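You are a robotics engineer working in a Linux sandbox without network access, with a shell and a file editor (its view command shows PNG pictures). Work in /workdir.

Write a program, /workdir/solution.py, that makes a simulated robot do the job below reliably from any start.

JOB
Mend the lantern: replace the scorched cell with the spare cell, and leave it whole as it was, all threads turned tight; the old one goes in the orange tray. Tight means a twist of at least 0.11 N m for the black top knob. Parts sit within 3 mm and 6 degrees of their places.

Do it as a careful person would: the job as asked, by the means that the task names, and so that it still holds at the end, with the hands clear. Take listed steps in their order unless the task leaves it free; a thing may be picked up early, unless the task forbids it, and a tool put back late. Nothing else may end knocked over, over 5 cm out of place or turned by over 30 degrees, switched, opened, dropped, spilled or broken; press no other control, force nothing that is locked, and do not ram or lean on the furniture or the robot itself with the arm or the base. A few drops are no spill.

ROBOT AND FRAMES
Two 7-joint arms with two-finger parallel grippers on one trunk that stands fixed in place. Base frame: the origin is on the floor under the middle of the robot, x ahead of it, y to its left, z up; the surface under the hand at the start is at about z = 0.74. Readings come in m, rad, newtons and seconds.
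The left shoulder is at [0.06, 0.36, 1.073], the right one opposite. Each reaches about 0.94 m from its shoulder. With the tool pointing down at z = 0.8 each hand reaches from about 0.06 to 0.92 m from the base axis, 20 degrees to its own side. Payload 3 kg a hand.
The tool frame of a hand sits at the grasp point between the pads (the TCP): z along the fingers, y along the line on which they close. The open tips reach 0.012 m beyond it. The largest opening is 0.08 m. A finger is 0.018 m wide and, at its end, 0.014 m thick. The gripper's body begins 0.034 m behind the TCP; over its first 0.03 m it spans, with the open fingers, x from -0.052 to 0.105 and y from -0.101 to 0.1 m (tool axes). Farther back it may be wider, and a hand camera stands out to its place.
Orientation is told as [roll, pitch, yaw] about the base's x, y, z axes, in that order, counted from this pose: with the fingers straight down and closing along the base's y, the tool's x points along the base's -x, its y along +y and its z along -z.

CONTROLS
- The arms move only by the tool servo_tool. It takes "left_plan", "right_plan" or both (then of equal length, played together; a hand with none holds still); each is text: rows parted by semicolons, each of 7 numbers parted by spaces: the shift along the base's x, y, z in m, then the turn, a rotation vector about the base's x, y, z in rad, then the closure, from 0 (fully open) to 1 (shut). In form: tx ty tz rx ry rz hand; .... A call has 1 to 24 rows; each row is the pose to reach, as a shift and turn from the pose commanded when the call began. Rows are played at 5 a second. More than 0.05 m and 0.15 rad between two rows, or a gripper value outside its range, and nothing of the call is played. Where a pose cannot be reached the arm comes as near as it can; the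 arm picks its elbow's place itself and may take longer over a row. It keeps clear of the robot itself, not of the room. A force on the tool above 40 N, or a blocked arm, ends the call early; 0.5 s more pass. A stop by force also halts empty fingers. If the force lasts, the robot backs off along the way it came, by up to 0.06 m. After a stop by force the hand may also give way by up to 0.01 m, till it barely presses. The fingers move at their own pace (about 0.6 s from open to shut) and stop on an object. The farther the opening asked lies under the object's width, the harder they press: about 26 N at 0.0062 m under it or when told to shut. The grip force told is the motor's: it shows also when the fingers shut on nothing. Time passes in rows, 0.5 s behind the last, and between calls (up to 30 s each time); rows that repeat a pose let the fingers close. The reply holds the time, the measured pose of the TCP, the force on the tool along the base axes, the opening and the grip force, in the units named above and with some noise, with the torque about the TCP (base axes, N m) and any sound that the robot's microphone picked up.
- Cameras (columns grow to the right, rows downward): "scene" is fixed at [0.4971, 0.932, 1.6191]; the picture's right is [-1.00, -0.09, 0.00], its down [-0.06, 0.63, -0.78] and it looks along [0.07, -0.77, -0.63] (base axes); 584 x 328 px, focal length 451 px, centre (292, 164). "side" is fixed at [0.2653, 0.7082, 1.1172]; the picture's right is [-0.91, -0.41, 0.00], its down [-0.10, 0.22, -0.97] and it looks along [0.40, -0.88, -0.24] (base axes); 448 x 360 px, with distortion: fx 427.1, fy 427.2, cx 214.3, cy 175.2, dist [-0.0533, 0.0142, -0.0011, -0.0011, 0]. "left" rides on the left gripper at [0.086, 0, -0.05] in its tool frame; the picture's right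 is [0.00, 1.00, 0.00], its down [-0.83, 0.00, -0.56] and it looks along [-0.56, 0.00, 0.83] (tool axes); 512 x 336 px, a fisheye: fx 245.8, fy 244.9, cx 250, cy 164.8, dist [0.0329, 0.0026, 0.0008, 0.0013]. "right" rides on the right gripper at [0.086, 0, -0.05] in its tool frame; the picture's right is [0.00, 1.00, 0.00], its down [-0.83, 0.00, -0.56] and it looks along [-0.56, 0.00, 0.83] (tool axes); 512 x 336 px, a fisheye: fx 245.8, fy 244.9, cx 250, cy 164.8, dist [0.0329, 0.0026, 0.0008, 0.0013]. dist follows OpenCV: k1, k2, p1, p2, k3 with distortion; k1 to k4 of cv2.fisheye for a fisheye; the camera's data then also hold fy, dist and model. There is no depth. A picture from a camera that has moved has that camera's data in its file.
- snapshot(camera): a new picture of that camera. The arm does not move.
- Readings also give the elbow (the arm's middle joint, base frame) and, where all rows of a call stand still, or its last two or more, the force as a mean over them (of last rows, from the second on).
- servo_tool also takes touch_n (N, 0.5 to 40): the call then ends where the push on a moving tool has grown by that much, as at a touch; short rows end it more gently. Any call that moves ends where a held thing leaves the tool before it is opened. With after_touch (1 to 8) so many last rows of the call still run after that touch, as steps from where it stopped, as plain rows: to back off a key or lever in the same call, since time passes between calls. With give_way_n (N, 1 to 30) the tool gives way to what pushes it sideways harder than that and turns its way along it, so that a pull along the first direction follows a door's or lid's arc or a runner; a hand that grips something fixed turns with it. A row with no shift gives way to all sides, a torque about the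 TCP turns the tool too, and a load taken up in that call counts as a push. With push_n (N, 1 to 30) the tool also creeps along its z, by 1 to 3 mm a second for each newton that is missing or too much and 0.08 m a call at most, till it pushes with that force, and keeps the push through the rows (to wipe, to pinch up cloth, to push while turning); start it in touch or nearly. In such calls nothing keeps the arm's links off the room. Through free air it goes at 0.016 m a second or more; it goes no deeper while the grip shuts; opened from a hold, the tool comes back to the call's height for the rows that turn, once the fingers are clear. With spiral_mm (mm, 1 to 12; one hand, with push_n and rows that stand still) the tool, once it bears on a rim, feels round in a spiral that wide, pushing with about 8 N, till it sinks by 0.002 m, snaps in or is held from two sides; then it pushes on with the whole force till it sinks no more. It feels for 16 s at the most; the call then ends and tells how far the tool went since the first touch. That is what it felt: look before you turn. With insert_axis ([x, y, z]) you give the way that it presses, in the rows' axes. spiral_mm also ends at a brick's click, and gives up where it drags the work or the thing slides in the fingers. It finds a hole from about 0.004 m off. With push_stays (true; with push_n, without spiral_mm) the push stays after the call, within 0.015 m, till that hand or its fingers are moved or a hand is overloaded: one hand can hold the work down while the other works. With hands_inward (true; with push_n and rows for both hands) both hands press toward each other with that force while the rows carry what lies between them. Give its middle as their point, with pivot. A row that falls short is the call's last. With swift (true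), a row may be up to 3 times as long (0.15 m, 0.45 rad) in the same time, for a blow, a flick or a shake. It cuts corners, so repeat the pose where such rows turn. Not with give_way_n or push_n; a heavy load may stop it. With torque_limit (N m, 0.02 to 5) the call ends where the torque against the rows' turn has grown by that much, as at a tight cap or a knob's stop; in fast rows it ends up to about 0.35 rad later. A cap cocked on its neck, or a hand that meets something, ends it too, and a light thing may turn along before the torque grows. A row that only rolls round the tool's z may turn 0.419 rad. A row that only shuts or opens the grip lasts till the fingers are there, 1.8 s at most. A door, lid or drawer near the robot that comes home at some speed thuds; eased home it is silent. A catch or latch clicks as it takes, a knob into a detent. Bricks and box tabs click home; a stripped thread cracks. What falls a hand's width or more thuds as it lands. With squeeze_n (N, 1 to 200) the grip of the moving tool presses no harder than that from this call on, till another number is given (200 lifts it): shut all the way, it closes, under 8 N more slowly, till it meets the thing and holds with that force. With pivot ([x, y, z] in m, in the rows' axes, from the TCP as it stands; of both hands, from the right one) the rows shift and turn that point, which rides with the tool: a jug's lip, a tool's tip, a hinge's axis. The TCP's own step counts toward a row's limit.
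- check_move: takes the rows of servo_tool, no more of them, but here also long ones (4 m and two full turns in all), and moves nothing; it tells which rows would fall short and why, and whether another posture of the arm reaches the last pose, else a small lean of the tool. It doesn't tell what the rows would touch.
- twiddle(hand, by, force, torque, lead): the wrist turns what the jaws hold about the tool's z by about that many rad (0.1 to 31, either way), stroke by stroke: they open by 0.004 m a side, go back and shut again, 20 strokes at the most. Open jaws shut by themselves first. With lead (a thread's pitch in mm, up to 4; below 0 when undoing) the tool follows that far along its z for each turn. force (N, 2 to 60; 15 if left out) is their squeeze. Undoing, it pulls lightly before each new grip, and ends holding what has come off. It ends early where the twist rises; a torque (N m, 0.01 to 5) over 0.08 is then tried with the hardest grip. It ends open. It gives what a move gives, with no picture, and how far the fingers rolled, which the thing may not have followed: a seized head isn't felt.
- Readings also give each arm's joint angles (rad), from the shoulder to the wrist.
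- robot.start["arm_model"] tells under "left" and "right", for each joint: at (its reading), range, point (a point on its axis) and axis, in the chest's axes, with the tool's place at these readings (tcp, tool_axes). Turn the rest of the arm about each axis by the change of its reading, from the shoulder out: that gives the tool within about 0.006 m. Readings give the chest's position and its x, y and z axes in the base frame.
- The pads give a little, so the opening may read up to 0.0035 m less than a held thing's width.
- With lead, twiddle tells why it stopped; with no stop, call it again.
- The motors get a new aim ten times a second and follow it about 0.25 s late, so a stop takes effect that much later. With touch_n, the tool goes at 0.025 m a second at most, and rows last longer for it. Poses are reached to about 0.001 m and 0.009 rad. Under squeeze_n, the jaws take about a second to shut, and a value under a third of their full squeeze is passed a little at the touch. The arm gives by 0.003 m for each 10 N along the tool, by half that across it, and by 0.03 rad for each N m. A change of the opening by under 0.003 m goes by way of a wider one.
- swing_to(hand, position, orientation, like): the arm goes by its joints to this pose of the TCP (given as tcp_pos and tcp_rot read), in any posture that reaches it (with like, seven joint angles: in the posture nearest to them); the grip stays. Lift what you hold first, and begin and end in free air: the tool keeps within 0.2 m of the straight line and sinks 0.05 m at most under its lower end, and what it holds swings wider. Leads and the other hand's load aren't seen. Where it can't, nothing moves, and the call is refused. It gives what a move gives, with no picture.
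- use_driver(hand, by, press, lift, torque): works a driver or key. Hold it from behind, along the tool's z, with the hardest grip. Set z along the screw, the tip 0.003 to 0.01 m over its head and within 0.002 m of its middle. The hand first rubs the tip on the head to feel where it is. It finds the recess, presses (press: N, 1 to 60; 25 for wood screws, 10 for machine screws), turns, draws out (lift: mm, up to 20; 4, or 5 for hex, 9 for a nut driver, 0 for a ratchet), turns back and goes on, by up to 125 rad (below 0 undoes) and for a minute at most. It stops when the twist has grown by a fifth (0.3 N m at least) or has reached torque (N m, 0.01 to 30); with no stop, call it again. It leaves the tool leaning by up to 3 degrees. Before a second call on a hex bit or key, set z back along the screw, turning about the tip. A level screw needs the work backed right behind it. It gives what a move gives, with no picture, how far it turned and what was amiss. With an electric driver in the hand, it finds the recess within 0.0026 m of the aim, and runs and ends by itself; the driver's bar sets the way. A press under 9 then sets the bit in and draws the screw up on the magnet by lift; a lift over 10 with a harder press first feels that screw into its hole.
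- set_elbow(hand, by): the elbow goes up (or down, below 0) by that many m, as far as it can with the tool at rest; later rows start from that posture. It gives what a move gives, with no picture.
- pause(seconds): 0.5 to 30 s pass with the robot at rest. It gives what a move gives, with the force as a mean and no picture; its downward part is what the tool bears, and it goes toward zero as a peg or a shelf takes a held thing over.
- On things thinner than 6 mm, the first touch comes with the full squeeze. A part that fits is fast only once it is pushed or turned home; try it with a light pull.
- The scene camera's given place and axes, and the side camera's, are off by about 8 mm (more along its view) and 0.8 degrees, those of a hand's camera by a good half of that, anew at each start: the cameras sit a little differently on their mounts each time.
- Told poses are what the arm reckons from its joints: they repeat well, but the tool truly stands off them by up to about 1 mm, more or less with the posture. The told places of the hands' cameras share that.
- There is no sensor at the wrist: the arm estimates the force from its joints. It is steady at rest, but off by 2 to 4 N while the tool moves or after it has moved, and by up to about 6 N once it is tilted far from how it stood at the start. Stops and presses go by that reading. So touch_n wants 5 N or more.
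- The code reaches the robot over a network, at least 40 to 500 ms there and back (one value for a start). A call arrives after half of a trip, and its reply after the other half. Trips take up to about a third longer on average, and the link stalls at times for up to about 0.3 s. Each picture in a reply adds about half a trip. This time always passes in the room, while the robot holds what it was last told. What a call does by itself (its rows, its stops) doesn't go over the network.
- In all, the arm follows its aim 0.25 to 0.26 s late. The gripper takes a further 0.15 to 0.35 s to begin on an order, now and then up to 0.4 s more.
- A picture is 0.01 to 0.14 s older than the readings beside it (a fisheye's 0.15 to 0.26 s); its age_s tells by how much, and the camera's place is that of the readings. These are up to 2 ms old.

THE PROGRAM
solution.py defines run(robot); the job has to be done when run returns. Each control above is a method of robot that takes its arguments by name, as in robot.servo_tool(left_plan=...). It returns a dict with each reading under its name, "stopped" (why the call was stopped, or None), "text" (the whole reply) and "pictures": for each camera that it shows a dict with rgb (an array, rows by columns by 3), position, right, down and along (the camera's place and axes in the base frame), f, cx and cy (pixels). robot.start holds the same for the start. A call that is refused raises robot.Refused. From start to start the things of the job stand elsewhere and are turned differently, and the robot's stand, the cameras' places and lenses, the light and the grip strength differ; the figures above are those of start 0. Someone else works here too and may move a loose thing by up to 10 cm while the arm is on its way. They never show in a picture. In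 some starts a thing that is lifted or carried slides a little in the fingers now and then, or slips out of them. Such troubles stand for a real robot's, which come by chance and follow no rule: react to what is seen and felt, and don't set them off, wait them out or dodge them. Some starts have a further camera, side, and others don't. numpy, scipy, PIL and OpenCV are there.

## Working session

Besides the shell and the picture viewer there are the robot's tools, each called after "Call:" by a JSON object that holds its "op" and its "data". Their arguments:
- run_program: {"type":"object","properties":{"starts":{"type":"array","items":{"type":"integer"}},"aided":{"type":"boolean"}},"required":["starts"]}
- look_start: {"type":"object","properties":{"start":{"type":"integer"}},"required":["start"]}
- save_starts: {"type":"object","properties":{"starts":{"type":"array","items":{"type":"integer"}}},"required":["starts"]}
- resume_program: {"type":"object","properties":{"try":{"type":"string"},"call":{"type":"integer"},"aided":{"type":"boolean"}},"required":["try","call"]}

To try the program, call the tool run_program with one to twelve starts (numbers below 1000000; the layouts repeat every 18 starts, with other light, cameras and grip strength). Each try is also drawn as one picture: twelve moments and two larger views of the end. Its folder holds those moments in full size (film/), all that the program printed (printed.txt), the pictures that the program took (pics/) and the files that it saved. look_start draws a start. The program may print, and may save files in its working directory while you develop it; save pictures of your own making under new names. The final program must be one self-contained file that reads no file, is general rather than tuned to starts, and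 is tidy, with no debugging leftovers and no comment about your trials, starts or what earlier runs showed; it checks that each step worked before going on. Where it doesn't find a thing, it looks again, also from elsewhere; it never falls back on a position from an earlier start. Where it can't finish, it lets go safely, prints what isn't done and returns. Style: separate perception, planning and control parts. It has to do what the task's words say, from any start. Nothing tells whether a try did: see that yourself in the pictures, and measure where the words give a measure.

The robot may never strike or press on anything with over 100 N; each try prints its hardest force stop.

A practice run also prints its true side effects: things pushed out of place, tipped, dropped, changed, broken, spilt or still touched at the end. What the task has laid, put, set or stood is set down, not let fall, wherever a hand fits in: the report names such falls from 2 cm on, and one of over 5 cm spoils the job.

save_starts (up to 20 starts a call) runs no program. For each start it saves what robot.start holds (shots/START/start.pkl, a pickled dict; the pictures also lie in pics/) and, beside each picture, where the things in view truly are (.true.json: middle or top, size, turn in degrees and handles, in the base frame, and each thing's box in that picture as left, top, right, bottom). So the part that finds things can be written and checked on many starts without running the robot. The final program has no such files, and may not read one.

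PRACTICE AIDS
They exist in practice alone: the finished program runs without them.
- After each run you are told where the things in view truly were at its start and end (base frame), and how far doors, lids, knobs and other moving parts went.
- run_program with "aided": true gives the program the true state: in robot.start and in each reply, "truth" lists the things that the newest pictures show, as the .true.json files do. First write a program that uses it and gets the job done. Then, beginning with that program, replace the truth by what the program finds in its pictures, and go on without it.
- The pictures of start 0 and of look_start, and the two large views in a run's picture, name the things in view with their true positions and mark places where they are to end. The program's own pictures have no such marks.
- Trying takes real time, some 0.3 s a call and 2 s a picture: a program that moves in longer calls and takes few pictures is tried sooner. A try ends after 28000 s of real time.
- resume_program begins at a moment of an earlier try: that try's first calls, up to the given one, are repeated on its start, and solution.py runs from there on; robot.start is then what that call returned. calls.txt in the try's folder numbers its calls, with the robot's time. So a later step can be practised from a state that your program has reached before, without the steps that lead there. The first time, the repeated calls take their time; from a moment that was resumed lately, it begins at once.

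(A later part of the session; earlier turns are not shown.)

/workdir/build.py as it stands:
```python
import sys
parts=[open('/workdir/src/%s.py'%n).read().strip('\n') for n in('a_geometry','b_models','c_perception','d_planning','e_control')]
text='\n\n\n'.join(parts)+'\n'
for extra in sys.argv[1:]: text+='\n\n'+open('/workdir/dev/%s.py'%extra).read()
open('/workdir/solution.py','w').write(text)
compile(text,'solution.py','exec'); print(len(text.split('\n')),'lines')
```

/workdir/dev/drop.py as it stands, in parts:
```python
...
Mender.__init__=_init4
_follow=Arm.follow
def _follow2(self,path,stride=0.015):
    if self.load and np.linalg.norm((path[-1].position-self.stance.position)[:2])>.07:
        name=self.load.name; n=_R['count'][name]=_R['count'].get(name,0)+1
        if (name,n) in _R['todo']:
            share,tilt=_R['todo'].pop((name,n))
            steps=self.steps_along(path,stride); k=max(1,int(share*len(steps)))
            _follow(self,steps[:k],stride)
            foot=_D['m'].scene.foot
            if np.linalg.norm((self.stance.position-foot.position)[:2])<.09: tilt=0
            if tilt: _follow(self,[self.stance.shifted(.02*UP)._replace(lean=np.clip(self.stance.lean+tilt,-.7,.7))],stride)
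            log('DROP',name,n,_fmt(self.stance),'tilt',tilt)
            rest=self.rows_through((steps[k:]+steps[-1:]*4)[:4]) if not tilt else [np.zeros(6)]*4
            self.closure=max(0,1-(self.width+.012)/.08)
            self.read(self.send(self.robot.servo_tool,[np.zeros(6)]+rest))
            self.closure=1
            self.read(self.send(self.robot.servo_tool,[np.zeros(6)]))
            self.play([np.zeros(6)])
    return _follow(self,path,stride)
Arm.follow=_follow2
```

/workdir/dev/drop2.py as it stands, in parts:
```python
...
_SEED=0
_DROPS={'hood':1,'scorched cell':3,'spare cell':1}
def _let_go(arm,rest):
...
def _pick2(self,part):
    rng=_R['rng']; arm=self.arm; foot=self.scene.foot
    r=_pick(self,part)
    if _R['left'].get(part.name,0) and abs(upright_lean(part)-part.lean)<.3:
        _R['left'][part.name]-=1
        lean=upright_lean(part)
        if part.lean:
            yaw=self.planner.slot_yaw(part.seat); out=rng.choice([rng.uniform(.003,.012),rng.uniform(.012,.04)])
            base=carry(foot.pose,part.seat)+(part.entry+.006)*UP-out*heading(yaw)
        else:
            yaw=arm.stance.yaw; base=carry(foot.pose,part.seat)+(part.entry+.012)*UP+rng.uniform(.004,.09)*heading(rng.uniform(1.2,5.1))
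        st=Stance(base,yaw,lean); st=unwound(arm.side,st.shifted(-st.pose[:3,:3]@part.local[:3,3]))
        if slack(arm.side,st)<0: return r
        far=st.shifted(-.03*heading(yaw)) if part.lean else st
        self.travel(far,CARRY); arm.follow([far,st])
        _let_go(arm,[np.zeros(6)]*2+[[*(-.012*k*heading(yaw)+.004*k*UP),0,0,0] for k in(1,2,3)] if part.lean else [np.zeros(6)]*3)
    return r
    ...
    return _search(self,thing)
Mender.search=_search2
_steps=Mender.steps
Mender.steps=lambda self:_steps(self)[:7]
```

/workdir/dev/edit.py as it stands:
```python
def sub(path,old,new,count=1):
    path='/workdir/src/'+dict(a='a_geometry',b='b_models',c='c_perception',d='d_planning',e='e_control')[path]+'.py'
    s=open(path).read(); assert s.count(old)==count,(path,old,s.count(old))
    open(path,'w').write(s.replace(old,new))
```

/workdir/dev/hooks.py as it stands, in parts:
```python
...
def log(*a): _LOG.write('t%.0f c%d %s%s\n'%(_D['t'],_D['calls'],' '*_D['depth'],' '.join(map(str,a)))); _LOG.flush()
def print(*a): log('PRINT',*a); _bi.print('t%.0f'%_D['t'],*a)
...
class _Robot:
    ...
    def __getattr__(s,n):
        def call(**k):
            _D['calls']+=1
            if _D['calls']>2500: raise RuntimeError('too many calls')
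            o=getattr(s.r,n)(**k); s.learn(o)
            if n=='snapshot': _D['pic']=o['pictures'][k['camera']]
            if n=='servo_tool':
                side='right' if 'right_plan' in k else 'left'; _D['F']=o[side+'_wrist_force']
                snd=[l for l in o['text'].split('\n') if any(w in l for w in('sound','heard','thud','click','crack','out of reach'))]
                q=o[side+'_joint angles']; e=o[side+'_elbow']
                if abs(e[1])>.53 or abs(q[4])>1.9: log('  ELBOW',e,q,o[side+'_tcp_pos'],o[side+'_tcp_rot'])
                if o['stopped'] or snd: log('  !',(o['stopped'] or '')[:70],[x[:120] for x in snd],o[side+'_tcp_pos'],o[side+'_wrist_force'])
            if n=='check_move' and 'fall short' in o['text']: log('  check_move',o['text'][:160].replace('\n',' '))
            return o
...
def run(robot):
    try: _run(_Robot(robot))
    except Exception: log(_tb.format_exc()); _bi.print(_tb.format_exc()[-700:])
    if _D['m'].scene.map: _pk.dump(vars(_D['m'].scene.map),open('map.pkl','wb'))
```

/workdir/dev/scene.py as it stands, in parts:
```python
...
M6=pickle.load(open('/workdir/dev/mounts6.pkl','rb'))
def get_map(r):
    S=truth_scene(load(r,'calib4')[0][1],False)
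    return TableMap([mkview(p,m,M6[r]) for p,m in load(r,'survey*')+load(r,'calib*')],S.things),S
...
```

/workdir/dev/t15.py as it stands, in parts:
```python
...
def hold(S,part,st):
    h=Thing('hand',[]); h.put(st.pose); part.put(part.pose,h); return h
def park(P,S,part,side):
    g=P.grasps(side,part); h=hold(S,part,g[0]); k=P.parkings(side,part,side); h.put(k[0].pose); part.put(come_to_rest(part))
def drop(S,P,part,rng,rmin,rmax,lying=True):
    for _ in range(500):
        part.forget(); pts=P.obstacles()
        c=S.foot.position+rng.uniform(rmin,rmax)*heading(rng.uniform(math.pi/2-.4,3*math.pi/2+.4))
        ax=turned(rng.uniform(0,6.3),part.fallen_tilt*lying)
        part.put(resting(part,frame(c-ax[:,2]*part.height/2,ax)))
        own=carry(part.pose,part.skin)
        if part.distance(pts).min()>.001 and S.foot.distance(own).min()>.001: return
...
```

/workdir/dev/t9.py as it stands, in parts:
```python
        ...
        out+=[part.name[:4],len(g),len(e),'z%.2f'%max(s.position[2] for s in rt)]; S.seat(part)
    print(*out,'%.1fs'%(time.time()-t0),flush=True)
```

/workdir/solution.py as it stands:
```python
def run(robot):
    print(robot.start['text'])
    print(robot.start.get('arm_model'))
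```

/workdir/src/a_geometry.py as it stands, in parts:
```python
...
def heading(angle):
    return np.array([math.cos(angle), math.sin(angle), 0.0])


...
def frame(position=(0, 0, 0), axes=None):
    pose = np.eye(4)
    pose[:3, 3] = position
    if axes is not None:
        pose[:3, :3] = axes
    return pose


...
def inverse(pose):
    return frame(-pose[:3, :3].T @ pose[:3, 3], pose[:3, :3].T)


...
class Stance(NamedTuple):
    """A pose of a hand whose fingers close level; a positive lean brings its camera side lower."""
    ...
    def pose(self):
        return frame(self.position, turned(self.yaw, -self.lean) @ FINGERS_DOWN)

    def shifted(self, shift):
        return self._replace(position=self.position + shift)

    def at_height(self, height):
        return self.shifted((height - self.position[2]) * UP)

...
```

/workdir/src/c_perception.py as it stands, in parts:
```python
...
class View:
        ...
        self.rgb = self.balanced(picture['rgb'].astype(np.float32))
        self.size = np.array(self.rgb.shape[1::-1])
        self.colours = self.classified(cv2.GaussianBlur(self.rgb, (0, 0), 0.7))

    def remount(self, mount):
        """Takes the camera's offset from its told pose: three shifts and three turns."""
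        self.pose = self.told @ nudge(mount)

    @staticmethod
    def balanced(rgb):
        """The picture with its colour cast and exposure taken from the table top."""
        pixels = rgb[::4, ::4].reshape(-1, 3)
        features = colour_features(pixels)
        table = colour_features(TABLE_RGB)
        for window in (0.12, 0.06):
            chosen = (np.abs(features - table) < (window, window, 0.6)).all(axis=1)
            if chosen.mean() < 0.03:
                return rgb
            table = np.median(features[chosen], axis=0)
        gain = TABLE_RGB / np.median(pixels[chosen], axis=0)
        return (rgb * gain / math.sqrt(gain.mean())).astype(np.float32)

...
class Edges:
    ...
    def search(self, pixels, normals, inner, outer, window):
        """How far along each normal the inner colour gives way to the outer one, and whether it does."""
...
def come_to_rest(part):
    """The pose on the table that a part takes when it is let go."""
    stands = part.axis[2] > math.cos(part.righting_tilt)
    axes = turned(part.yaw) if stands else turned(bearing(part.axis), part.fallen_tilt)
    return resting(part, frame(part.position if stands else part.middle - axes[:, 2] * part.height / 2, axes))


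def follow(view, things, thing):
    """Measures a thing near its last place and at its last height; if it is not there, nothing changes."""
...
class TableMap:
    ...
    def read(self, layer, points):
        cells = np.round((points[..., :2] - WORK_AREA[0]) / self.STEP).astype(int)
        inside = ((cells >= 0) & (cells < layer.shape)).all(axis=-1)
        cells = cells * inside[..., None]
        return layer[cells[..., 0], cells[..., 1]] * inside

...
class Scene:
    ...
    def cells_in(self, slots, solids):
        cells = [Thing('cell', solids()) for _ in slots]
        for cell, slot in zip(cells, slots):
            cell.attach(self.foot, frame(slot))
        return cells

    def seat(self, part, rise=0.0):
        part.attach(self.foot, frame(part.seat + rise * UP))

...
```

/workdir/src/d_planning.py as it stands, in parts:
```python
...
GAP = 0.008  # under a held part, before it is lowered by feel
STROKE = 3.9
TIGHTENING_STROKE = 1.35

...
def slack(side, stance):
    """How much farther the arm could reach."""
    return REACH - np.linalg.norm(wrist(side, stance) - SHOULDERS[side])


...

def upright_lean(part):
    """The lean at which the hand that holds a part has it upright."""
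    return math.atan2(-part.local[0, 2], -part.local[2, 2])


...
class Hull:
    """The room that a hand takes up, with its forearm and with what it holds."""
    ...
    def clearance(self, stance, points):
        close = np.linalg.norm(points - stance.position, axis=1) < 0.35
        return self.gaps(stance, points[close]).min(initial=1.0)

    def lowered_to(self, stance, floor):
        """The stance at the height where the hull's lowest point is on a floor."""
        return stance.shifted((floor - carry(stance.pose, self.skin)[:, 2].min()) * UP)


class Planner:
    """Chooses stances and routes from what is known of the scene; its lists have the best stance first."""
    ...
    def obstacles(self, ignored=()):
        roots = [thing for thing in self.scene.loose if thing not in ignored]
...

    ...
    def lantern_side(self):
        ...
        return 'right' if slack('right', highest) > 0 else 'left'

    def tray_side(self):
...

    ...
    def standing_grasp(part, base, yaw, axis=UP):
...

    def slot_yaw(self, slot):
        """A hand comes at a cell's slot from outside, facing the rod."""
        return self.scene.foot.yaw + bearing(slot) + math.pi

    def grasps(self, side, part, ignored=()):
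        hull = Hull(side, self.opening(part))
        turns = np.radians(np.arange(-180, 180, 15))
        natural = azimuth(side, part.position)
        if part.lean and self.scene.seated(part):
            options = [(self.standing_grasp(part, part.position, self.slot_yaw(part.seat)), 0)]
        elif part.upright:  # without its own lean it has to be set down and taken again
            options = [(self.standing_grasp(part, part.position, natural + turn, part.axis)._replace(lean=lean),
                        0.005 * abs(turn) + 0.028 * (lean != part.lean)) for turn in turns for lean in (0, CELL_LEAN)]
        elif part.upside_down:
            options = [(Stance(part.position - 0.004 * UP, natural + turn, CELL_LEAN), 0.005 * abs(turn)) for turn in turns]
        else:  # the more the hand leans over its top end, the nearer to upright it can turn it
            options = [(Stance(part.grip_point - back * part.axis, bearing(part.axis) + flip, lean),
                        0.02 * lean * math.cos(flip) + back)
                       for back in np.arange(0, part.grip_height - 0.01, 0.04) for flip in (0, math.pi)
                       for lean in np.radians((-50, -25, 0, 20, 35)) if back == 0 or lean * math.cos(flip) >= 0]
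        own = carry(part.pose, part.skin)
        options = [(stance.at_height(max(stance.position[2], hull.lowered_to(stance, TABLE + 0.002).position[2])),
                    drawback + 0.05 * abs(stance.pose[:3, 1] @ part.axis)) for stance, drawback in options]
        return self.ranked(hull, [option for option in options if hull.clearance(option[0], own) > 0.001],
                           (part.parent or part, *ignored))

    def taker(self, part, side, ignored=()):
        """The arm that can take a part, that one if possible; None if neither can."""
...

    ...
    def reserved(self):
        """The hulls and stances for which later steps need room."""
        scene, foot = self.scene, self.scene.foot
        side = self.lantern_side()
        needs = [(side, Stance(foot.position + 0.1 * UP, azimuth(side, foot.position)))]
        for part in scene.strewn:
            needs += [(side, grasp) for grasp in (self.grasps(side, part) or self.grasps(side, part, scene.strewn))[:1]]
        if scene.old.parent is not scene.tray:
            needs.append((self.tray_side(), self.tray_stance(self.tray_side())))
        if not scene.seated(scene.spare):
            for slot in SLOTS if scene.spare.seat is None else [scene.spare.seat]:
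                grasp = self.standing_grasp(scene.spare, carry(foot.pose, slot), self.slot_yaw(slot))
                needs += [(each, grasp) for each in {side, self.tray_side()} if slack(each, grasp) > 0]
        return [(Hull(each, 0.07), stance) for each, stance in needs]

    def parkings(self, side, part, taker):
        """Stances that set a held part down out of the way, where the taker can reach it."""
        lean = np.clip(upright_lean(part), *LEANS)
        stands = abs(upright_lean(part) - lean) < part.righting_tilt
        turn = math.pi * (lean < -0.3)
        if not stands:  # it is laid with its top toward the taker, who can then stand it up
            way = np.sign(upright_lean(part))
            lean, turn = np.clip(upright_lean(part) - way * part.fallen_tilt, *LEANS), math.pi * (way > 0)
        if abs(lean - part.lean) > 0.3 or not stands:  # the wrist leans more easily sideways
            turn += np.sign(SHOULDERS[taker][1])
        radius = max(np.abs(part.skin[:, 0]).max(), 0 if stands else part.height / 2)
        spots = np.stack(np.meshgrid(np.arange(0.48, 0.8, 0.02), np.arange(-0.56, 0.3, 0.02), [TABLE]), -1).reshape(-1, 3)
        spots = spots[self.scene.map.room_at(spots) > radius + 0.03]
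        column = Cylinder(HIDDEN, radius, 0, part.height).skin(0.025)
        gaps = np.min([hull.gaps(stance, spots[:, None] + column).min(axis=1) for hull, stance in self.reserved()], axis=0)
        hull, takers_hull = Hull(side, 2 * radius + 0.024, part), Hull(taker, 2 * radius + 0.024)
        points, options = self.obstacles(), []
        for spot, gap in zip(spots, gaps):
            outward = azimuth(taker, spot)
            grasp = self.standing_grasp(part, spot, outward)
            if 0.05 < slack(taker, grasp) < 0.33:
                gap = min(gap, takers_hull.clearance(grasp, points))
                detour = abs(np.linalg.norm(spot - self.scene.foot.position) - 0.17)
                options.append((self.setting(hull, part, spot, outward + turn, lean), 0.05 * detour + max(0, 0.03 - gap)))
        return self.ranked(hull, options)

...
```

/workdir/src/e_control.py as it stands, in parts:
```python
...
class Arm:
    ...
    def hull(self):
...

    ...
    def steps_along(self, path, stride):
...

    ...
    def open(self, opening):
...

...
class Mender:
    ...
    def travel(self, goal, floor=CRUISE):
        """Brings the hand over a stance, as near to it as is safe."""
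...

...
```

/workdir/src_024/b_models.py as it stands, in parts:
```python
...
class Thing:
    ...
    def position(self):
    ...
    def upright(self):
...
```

```bash
cd /workdir && cp -r src src_026 && cd dev && cat > e27.py <<'E'
from edit import sub
sub('d','''def upright_lean(part):
    """The lean at which the hand that holds a part has it upright."""
    return math.atan2(-part.local[0, 2], -part.local[2, 2])
''','''def upright_lean(part, hand=None):
    """The lean at which the hand that holds a part, or would hold it from that pose, has it upright."""
    local = part.local if hand is None else inverse(hand) @ part.pose
    return math.atan2(-local[0, 2], -local[2, 2])


def can_stand(part, hand=None):
    """Tells whether that hand can turn the part near enough to upright."""
    lean = upright_lean(part, hand)
    return abs(lean - np.clip(lean, *LEANS)) < part.righting_tilt
''')
sub('d','''        options = [(stance.at_height(max(stance.position[2], hull.lowered_to(stance, TABLE + 0.002).position[2])),
                    drawback + 0.05 * abs(stance.pose[:3, 1] @ part.axis)) for stance, drawback in options]
''','''        if part is not self.scene.old:
            options = [(stance, drawback + 0.03 * (not can_stand(part, stance.pose))) for stance, drawback in options]
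        options = [(stance.at_height(max(stance.position[2], hull.lowered_to(stance, TABLE + 0.002).position[2])),
                    drawback + 0.05 * abs(stance.pose[:3, 1] @ part.axis)) for stance, drawback in options]
''')
sub('d','''        lean = np.clip(upright_lean(part), *LEANS)
        stands = abs(upright_lean(part) - lean) < part.righting_tilt
        turn''','''        lean, stands = np.clip(upright_lean(part), *LEANS), can_stand(part)
        turn''')
sub('d','''        if abs(lean - part.lean) > 0.3 or not stands:  # the wrist leans more easily sideways
            turn += np.sign(SHOULDERS[taker][1])
''','''        sideways = np.sign(SHOULDERS[taker][1])  # the wrist leans more easily that way
        if abs(lean - part.lean) > 0.3 or not stands:
            turn += sideways
''')
sub('d','''            grasp = self.standing_grasp(part, spot, outward)
            if 0.05 < slack(taker, grasp) < 0.33:
''','''            grasp = self.standing_grasp(part, spot, outward)
            if not stands:
                grasp = self.standing_grasp(part, spot + 0.02 * UP, outward + sideways + math.pi, np.zeros(3))
                grasp = grasp._replace(lean=LEANS[0]).shifted((part.grip_height - part.height / 2) * heading(grasp.yaw))
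            if 0.05 < slack(taker, grasp) < 0.33:
''')
E
python e27.py; cd ..; grep -n "way_out\|entrances" src/*.py
```

```text
src/d_planning.py:318:    def way_out(part, stance):
src/d_planning.py:323:    def entrances(self, side, part):
src/d_planning.py:324:        return [self.way_out(part, seating)[-1] for seating in self.seatings(side, part)]
src/e_control.py:345:            self.arm.follow(self.planner.way_out(part, self.arm.stance))
src/e_control.py:412:        self.close_in(partial(self.planner.entrances, side, part), foot, 0)
```

```bash
cd /workdir/dev && cat > e28.py <<'E'
from edit import sub
sub('d','''            grasp = self.standing_grasp(part, spot, outward)
            if not stands:
                grasp = self.standing_grasp(part, spot + 0.02 * UP, outward + sideways + math.pi, np.zeros(3))
                grasp = grasp._replace(lean=LEANS[0]).shifted((part.grip_height - part.height / 2) * heading(grasp.yaw))
''','''            grasp = (self.standing_grasp(part, spot, outward) if stands
                     else self.righting_grasp(part, spot, outward + sideways + math.pi))
''')
sub('d','''    def slot_yaw(self, slot):''','''    @staticmethod
    def righting_grasp(part, spot, yaw):
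        """About how a hand takes a part that lies with its top toward that yaw, so as to stand it up."""
        return Stance(spot + (part.grip_height - part.height / 2) * heading(yaw) + 0.02 * UP, yaw, LEANS[0])

    def slot_yaw(self, slot):''')
sub('d','''    @staticmethod
    def way_out(part, stance):
        """Stances by which a part leaves its seat; a cell is drawn away from the rod once it is out of its sleeve."""
        free = stance.shifted((part.entry + GAP) * UP)
        return [free, free.shifted(-0.04 * heading(stance.yaw))] if part.lean else [free]
''','''    def way_out(self, side, part, stance):
        """Stances by which a part leaves its seat; a cell is then drawn away from the rod, if there is room."""
        free = stance.shifted((part.entry + GAP) * UP)
        drawn = free.shifted(-DRAW * heading(stance.yaw))
        roomy = Hull(side, 0.03).clearance(drawn, self.obstacles([self.scene.foot])) > GAP
        return [free, drawn] if part.lean and roomy else [free]
''')
sub('d','self.way_out(part, seating)','self.way_out(side, part, seating)')
sub('e','self.planner.way_out(part, self.arm.stance)','self.planner.way_out(self.arm.side, part, self.arm.stance)')
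sub('d','''STROKE = 3.9
''','''DRAW = 0.04  # how far a cell is drawn from the rod, over its sleeve
STROKE = 3.9
''')
sub('d','''                needs += [(each, grasp) for each in {side, self.tray_side()} if slack(each, grasp) > 0]
''','''                drawn = grasp.shifted(scene.spare.entry * UP - DRAW * heading(grasp.yaw))
                needs += [(each, stance) for each in {side, self.tray_side()} for stance in (grasp, drawn)
                          if slack(each, grasp) > 0]
''')
E
python e28.py; sed -i "s/print(\*out,/print(*out,/" t9.py; OMP_NUM_THREADS=1 python t9.py 2>&1 | cut -c1-420
```

```text
L0 right left foot [ 0.55 -0.11] knob 42 280 [ 0.58 -0.28] hood 42 284 [0.5  0.12] lamp 42 198 [ 0.74 -0.14] old by left S(0.534 -0.096 0.805 y-52 l35) lay 33 S(0.816 0.177 0.780 y-194 l-25) True spar 32 1 z0.85 lamp 28 2 z0.91 hood 42 2 z0.98 knob 37 1 z0.91 2.8s
L9 right right foot [ 0.81 -0.16] knob 34 416 [ 0.64 -0.2 ] hood 34 373 [ 0.6  -0.36] lamp 34 285 [ 0.68 -0.04] old by right S(0.788 -0.172 0.805 y31 l35) lay 11 S(0.814 0.071 0.773 y189 l-35) True spar 30 1 z0.84 lamp 34 2 z0.91 hood 42 2 z0.98 knob 39 1 z0.91 2.8s
L1 right right foot [ 0.8  -0.16] knob 34 370 [ 0.64 -0.1 ] hood 34 365 [ 0.74 -0.36] lamp 34 286 [ 0.7  -0.04] old by right S(0.783 -0.163 0.805 y15 l35) lay 21 S(0.808 0.039 0.780 y167 l-25) True spar 42 1 z0.84 lamp 29 2 z0.91 hood 39 2 z0.98 knob 38 1 z0.91 2.7s
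L10 right right foot [ 0.67 -0.23] knob 42 321 [ 0.5  -0.22] hood 42 306 [ 0.54 -0.4 ] lamp 42 219 [ 0.58 -0.08] old by right S(0.650 -0.223 0.805 y-11 l35) lay 24 S(0.813 -0.027 0.769 y183 l-40) True spar 18 1 z0.94 lamp 39 2 z0.91 hood 42 2 z0.98 knob 40 1 z0.91 3.0s
L11 right left foot [ 0.67 -0.03] knob 38 341 [ 0.5  -0.06] hood 38 317 [0.5  0.12] lamp 38 252 [ 0.58 -0.2 ] old by left S(0.647 -0.028 0.805 y-3 l35) lay 21 S(0.816 0.177 0.780 y-194 l-25) True spar 20 1 z0.89 lamp 42 2 z0.91 hood 42 2 z0.98 knob 40 1 z0.91 2.8s
L12 right right foot [ 0.65 -0.17] knob 42 333 [ 0.54 -0.3 ] hood 42 324 [ 0.5  -0.02] lamp 42 245 [0.68 0.02] old by right S(0.627 -0.175 0.805 y22 l35) lay 10 S(0.840 -0.093 0.780 y158 l-25) True spar 34 1 z0.89 lamp 29 2 z0.91 hood 42 2 z0.98 knob 42 1 z0.91 2.8s
L13 right left foot [ 0.75 -0.03] knob 34 411 [ 0.58 -0.04] hood 34 370 [0.52 0.12] lamp 34 315 [ 0.56 -0.18] old by left S(0.734 -0.045 0.805 y34 l35) lay 33 S(0.816 0.177 0.780 y-194 l-25) True spar 37 1 z0.84 lamp 41 2 z0.91 hood 42 2 z0.98 knob 38 1 z0.91 2.9s
L14 right right foot [ 0.68 -0.17] knob 42 281 [0.64 0.  ] hood 42 276 [ 0.64 -0.42] lamp 42 194 [ 0.52 -0.12] old by right S(0.672 -0.185 0.805 y63 l35) lay 11 S(0.814 0.071 0.773 y189 l-35) True spar 33 1 z0.84 lamp 36 2 z0.91 hood 42 2 z0.98 knob 34 1 z0.91 2.7s
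L2 right left foot [ 0.71 -0.14] knob 39 386 [ 0.54 -0.1 ] hood 39 370 [ 0.56 -0.3 ] lamp 39 271 [0.64 0.02] old by left S(0.689 -0.129 0.805 y-35 l35) lay 33 S(0.816 0.177 0.780 y-194 l-25) True spar 31 1 z0.94 lamp 38 2 z0.91 hood 42 2 z0.98 knob 39 1 z0.91 3.1s
L3 right left foot [ 0.7  -0.16] knob 39 377 [ 0.54 -0.2 ] hood 39 362 [ 0.68 -0.4 ] lamp 39 279 [0.68 0.02] old by left S(0.693 -0.142 0.805 y-56 l35) lay 11 S(0.863 0.025 0.769 y-182 l-40) True spar 24 1 z0.90 lamp 36 2 z0.91 hood 42 2 z0.98 knob 40 1 z0.91 3.0s
L4 right left foot [ 0.68 -0.16] knob 42 371 [ 0.58 -0.02] hood 42 343 [0.7  0.02] lamp 42 324 [ 0.52 -0.2 ] old by left S(0.664 -0.148 0.805 y-23 l35) lay 33 S(0.816 0.177 0.780 y-194 l-25) True REPARK S(0.802 -0.143 0.791 y31 l0) [ 0.64 -0.32] S(0.638 -0.322 0.791 y49 l35) spar 42 1 z0.84 lamp 42 2 z0.91 hood 36 2 z0.98 knob 39 1 z0.91 3.7s
L6 right left foot [ 0.67 -0.04] knob 38 299 [ 0.62 -0.2 ] hood 38 313 [ 0.78 -0.18] lamp 38 275 [0.52 0.04] old by left S(0.670 -0.020 0.805 y-79 l35) lay 27 S(0.813 0.123 0.769 y-177 l-40) True spar 42 1 z0.94 lamp 42 2 z0.91 hood 36 2 z0.98 knob 40 1 z0.91 2.9s
L7 right right foot [ 0.75 -0.12] knob 36 386 [0.66 0.02] hood 36 347 [ 0.52 -0.2 ] lamp 36 277 [ 0.54 -0.04] old by right S(0.735 -0.118 0.805 y-14 l35) lay 11 S(0.814 0.071 0.773 y189 l-35) True spar 32 1 z0.85 lamp 36 2 z0.91 hood 42 2 z0.98 knob 34 1 z0.91 2.8s
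L8 right right foot [ 0.77 -0.21] knob 37 413 [ 0.6 -0.2] hood 37 393 [ 0.78 -0.48] lamp 37 364 [ 0.66 -0.08] old by right S(0.751 -0.210 0.805 y14 l35) lay 20 S(0.815 0.028 0.776 y167 l-30) True spar 20 1 z0.84 lamp 33 2 z0.91 hood 36 2 z0.98 knob 39 1 z0.91 3.0s
L15 right right foot [ 0.62 -0.26] knob 42 285 [ 0.48 -0.16] hood 42 276 [ 0.58 -0.04] lamp 42 166 [ 0.74 -0.08] old by right S(0.600 -0.259 0.805 y4 l35) lay 25 S(0.813 -0.261 0.780 y-91 l-25) True spar 35 1 z0.84 lamp 28 2 z0.91 hood 42 2 z0.98 knob 37 1 z0.91 2.7s
L16 right right foot [ 0.67 -0.32] knob 42 288 [ 0.52 -0.4 ] hood 42 293 [ 0.66 -0.54] lamp 42 252 [ 0.52 -0.24] old by right S(0.655 -0.334 0.805 y29 l35) lay 24 S(0.813 -0.027 0.769 y183 l-40) True spar 39 1 z0.89 lamp 37 2 z0.91 hood 42 2 z0.98 knob 41 1 z0.91 2.8s
L17 right right foot [ 0.72 -0.2 ] knob 39 366 [ 0.58 -0.3 ] hood 39 327 [ 0.66 -0.46] lamp 39 261 [ 0.58 -0.1 ] old by right S(0.697 -0.205 0.805 y21 l35) lay 11 S(0.814 0.071 0.773 y189 l-35) True spar 17 1 z0.85 lamp 36 2 z0.91 hood 42 2 z0.98 knob 41 1 z0.91 2.9s
L5 right right foot [ 0.7  -0.11] knob 38 337 [ 0.56 -0.02] hood 38 323 [ 0.52 -0.24] lamp 38 239 [0.66 0.06] old by right S(0.691 -0.095 0.805 y-51 l35) lay 11 S(0.814 0.071 0.773 y189 l-35) True spar 35 1 z0.90 lamp 33 2 z0.91 hood 42 2 z0.98 knob 40 1 z0.91 2.8s
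```

```bash
cd /workdir/dev && cat > t18.py <<'E'
# Monte Carlo: how many regrasps does a dropped part need?
from t15 import *
def fetch(P,S,part,side='right'):
    out=[]
    for n in range(6):
        t=P.taker(part,side)
        if t is None: return out+['NOTAKER']
        g=P.grasps(t,part)[0]; stood=part.upright; h=hold(S,part,g)
        out.append('%s%.0f'%(t[0],math.degrees(g.lean)))
        if stood and abs(upright_lean(part)-part.lean)<.08 and t==side: return out
        k=P.parkings(t,part,side)
        if not k: return out+['NOPARK']
        h.put(k[0].pose); part.put(come_to_rest(part))
    return out+['LOOP']
C=collections.Counter(); rng=np.random.default_rng(2); done=set()
for r in RUNS:
    L=int(r.split('start')[1])%18
    if L in done or r not in M6: continue
    done.add(L); mp,S=get_map(r); S.map=mp; P=Planner(S); side=P.lantern_side()
    for p in(S.knob,S.hood,S.deck): park(P,S,p,side)
    S.cells=S.cells_in(SLOTS[:2],good_cell_solids); S.old.seat=S.spare.seat=SLOTS[2]; S.old.put(frame(S.tray.position),S.tray)
    res=[]
    for k in range(3):
        drop(S,P,S.spare,rng,.05,.14); o=fetch(P,S,S.spare); res.append(o); C['spare',len(o),o[-1] if o[-1].isupper() else '']+=1
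    S.seat(S.spare); 
    for k in range(1):
        drop(S,P,S.deck,rng,.07,.14); o=fetch(P,S,S.deck); res.append(o); C['deck',len(o),o[-1] if o[-1].isupper() else '']+=1
    S.seat(S.deck)
    for k in range(3):
        drop(S,P,S.hood,rng,.08,.16); o=fetch(P,S,S.hood); res.append(o); C['hood',len(o),o[-1] if o[-1].isupper() else '']+=1
    print(L,' | '.join(' '.join(o) for o in res),flush=True)
print(sorted(C.items()))
E
time OMP_NUM_THREADS=1 python t18.py
```

```text
0 NOTAKER | r0 r-50 r35 | r35 r35 | r20 r-50 r0 | r-50 r0 | NOTAKER | r35 r0
9 r-25 r-50 r35 | r20 r-50 r35 | r0 r-50 r35 | r20 r-50 r0 | NOTAKER | r0 r-50 r0 | r-25 r-50 r0
1 r0 r-50 r35 | r35 r35 | r-25 r-50 r35 | NOTAKER | NOTAKER | r35 r0 | r-50 r0
10 NOTAKER | r20 r-50 r35 | NOTAKER | NOTAKER | r35 r0 | r0 r-50 r0 | r20 r-50 r0
11 r20 r-50 r35 | r-25 r-50 r35 | r0 r-50 r35 | r-25 r-50 r0 | r35 r0 | r-25 r-50 r0 | r0 r-50 r0
12 r0 r-50 r35 | r20 r-50 r35 | r20 r-50 r35 | NOTAKER | r0 r-50 r0 | r0 r-50 r0 | r35 r0
13 r0 r-50 r35 | r35 r35 | r20 r-50 r35 | NOTAKER | r20 r-50 r0 | r0 r-50 r0 | r0 r-50 r0
14 r-25 r-50 r35 | r-25 r-50 r35 | r-25 r-50 r35 | r35 r0 | r0 r-50 r0 | r-50 r0 | r0 r-50 r0
2 NOTAKER | r0 r-50 r35 | NOTAKER | NOTAKER | r0 r-50 r0 | r35 r0 | r0 r-50 r0
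3 r35 r-50 r35 | r0 r-50 r35 | r-25 r-50 r35 | NOTAKER | r0 r-50 r0 | r35 r0 | r0 r-50 r0
4 NOTAKER | r-25 r-50 r35 | r-50 r35 | NOTAKER | r0 r-50 r0 | r35 r0 | r35 r0
6 r0 r-50 r35 | r0 r-50 r35 | r0 r-50 r35 | r35 r0 | r0 r-50 r0 | r-50 r0 | r0 r-50 r0
7 r35 r-50 r35 | r0 r-50 r35 | r20 r-50 r35 | NOTAKER | r35 r0 | r-25 r-50 r0 | l0 r-50 r0
8 r35 r35 | r20 r-50 r35 | r0 r-50 r35 | NOTAKER | r0 r-50 r0 | r0 r-50 r0 | r0 r-50 r0
15 r20 r-50 r35 | r35 r-50 r35 | r0 r-50 r35 | NOTAKER | r0 r-50 r0 | r0 r-50 r0 | r0 r-50 r0
16 NOTAKER | r0 r-50 r35 | r0 r-50 r35 | NOTAKER | r0 r-50 r0 | r0 r-50 r0 | r35 r0
17 r0 r-50 r35 | r0 r-50 r35 | NOTAKER | NOTAKER | r0 r-50 r0 | r-50 r0 | r35 r0
5 r-25 r-50 r35 | r-25 r-50 r35 | r0 r-50 r35 | l35 r0 | r0 r-50 r0 | r0 r-50 r0 | r0 r-50 r0
[(('deck', 1, 'NOTAKER'), 12), (('deck', 2, ''), 3), (('deck', 3, ''), 3), (('hood', 1, 'NOTAKER'), 3), (('hood', 2, ''), 17), (('hood', 3, ''), 34), (('spare', 1, 'NOTAKER'), 8), (('spare', 2, ''), 5), (('spare', 3, ''), 41)]
real	2m43.339s
user	2m42.655s
sys	0m0.620s
```

```bash
cd /workdir && python - <<'E'
import glob,re
for d in sorted(glob.glob('runs/026_*')):
    L=[l for l in open(d+'/log.txt') if 'ELBOW' in l]
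    if not L: print(d,0); continue
    es=[eval(re.search(r'ELBOW (\[.*?\])',l)[1]) for l in L]
    i=max(range(len(es)),key=lambda i:abs(es[i][1]))
    print(d,len(L),L[i].strip()[:200], 'set_elbow',open(d+'/calls.txt').read().count('set_elbow'))
E
```

```text
runs/026_start0 0
runs/026_start1 0
runs/026_start10 1 t984 c528    ELBOW [-0.0481, -0.5492, 1.316] [0.773, -0.888, -0.81, 2.515, -0.607, 1.372, 0.326] [0.4196, -0.4405, 1.1001] [0.003, 0.0, -0.002] set_elbow 1
runs/026_start12 13 t470 c314    ELBOW [0.2469, -0.611, 1.1658] [-1.178, 1.183, 1.211, 2.349, -2.426, 0.548, 1.283] [0.584, -0.2028, 0.8495] [-0.002, -0.789, 0.477] set_elbow 4
runs/026_start14 6 t670 c423     ELBOW [0.276, -0.58, 1.182] [-1.047, 1.124, 1.196, 2.072, -0.878, 0.517, -0.703] [0.6675, -0.2223, 0.8783] [-0.005, -0.609, 1.252] set_elbow 3
runs/026_start15 35 t558 c367    ELBOW [0.2009, -0.6058, 1.2349] [-1.332, 0.953, 1.255, 2.538, -2.501, 0.674, 1.717] [0.5469, -0.2726, 0.8501] [0.002, -0.775, 0.141] set_elbow 9
runs/026_start16 6 t474 c340    ELBOW [0.2511, -0.255, 1.3161] [-2.344, -0.541, 2.276, 2.292, 1.932, 0.78, -2.234] [0.6245, -0.3664, 0.8491] [0.002, -0.747, 0.639] set_elbow 1
runs/026_start17 8 t358 c231      ELBOW [0.2971, -0.5361, 1.2122] [-0.841, 0.942, 0.796, 2.126, -0.093, 0.145, -1.33] [0.6631, -0.3135, 0.7675] [0.0, -0.611, 1.088] set_elbow 2
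runs/026_start3 0
runs/026_start5 1 t1100 c637    ELBOW [-0.05, -0.5341, 1.327] [0.721, -0.846, -0.775, 2.52, -0.567, 1.34, 0.295] [0.4205, -0.4396, 1.0999] [0.0, -0.002, -0.005] set_elbow 0
runs/026_start7 0
runs/026_start8 0
```

```bash
cd /workdir && cat dev/probe_elbow.py | head -60; ls shots | head -30
```

```text
def run(robot):
    out=open('log.txt','w'); side='left'
    last={}
    read=Arm.read
    def read2(self,reply): read(self,reply); last.update(reply)
    Arm.read=read2
    arm=Arm(robot,side)
    def st(): return 'ey%+.3f ez%.3f q3 %+.2f q5 %+.2f q6 %+.2f'%(last[side+'_elbow'][1]-.36,last[side+'_elbow'][2],*np.array(last[side+'_joint angles'])[[2,4,5]])
    def lift():
        try: r=robot.set_elbow(hand=side,by=0.15); arm.read(r); return r
        except robot.Refused as e: out.write('REFUSED %s\n'%e)
    first=True
    for d in(.44,.5,.56,.64):
        for lean in(35,-50):
            for phi in(-120,-90,-60,-30,-10,10,30,60,90,120):
                p=np.array([.06+d,.36,.79])
                s=unwound(side,Stance(p,math.radians(phi)+math.pi*(lean<0),math.radians(lean)))
                if abs(s.yaw-middle_yaw(side,p))>ROLL_RANGE: continue
                try:
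                    arm.follow([s.at_height(.92)._replace(lean=0)]); r=lift(); a=st()
                    if first and r: out.write(r['text']+'\n'); first=False
                    arm.follow([s.at_height(.92),s]); b=st(); t0=last['t']; lift(); c=st(); t1=last['t']
                    arm.follow([s.at_height(.92),s.at_height(.92)._replace(lean=0)]); e=st()
                    out.write('d%.2f l%d phi%4d strain%.2f | start %s | there %s | lifted(%.1fs) %s | back %s\n'%(d,lean,phi,strain(side,s),a[:8],b,t1-t0,c,e[:8]))
                except Mishap as m: out.write('d%.2f l%d phi%d %s %s\n'%(d,lean,phi,m,st()))
                out.flush()
0
1
10
11
12
13
14
15
16
17
2
3
4
5
6
7
8
9
```

```bash
cd /workdir/dev && cat > e29.py <<'E'
from edit import sub
sub('e','''    def fly(self, path):
        """Follows a path through free air, after raising an elbow that has swung out toward the room."""
        if abs(self.elbow[1]) > ELBOW_ROOM:
            with suppress(self.robot.Refused):
                self.read(self.robot.set_elbow(hand=self.side, by=0.15))
        self.follow(path, 0.03)
''','''    def tuck_elbow(self):
        """Raises the elbow if it has swung out toward the room."""
        if abs(self.elbow[1]) > ELBOW_ROOM:
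            with suppress(self.robot.Refused):
                self.read(self.robot.set_elbow(hand=self.side, by=0.15))

    def fly(self, path):
        """Follows a path through free air, in legs that are too short for the elbow to swing far."""
        steps = self.steps_along(path, 0.03)
        for first in range(0, len(steps), ROWS // 2):
            self.tuck_elbow()
            self.follow(steps[first:first + ROWS // 2], 0.03)
        self.tuck_elbow()
''')
E
python e29.py; python - <<'E'
s=open('/workdir/dev/hooks.py').read()
s=s.replace("""                if abs(e[1])>.53 or abs(q[4])>1.9:""","""                _D['qmax']=np.maximum(_D.get('qmax',0),np.abs(np.r_[q,e[1]]))
                if np.abs(o[side+'_wrist_force']).max()>12 and not any(x in [f.name for f in _tb.extract_stack()] for x in('stroke','tighten')): log('  FORCE',o[side+'_wrist_force'],o[side+'_tcp_pos'],[f.name for f in _tb.extract_stack() if f.name not in('g','call')][-6:])
                if abs(e[1])>.53 or abs(q[4])>1.9 or max(abs(q[0]),abs(q[2]))>2:""")
s=s.replace("""    if _D['m'].scene.map: _pk""","""    log('QMAX',_D['qmax'].round(2))
    if _D['m'].scene.map: _pk""")
open('/workdir/dev/hooks.py','w').write(s)
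s=open('/workdir/dev/drop.py').read()
s=s.replace("_follow=Arm.follow\ndef _follow2(self,path,stride=0.015):","_follow=Arm.follow\n_fly=Arm.fly\ndef _follow2(self,path,stride=0.03):").replace("    return _follow(self,path,stride)\nArm.follow=_follow2","    return _fly(self,path)\nArm.fly=_follow2")
open('/workdir/dev/drop.py','w').write(s)
s=open('/workdir/dev/drop2.py').read()
s=s.replace("abs(upright_lean(part)-part.lean)<.3","abs(upright_lean(part)-part.lean)<.1")
s=s.replace("self.travel(far,CARRY); arm.follow([far,st])","if arm.hull.clearance(far,self.planner.obstacles([foot]))<.005: return r\n        self.travel(far,CARRY); arm.follow([far,st])")
s=s.replace("_SEED=0","_SEED=1").replace("_DROPS={'hood':1,'scorched cell':3,'spare cell':1}","_DROPS={'hood':1,'scorched cell':1,'spare cell':2}")
s=s.replace("""Mender.search=_search2
""","")
open('/workdir/dev/drop2.py','w').write(s)
E
cd .. && python build.py hooks drop2
```

```text
2085 lines
```

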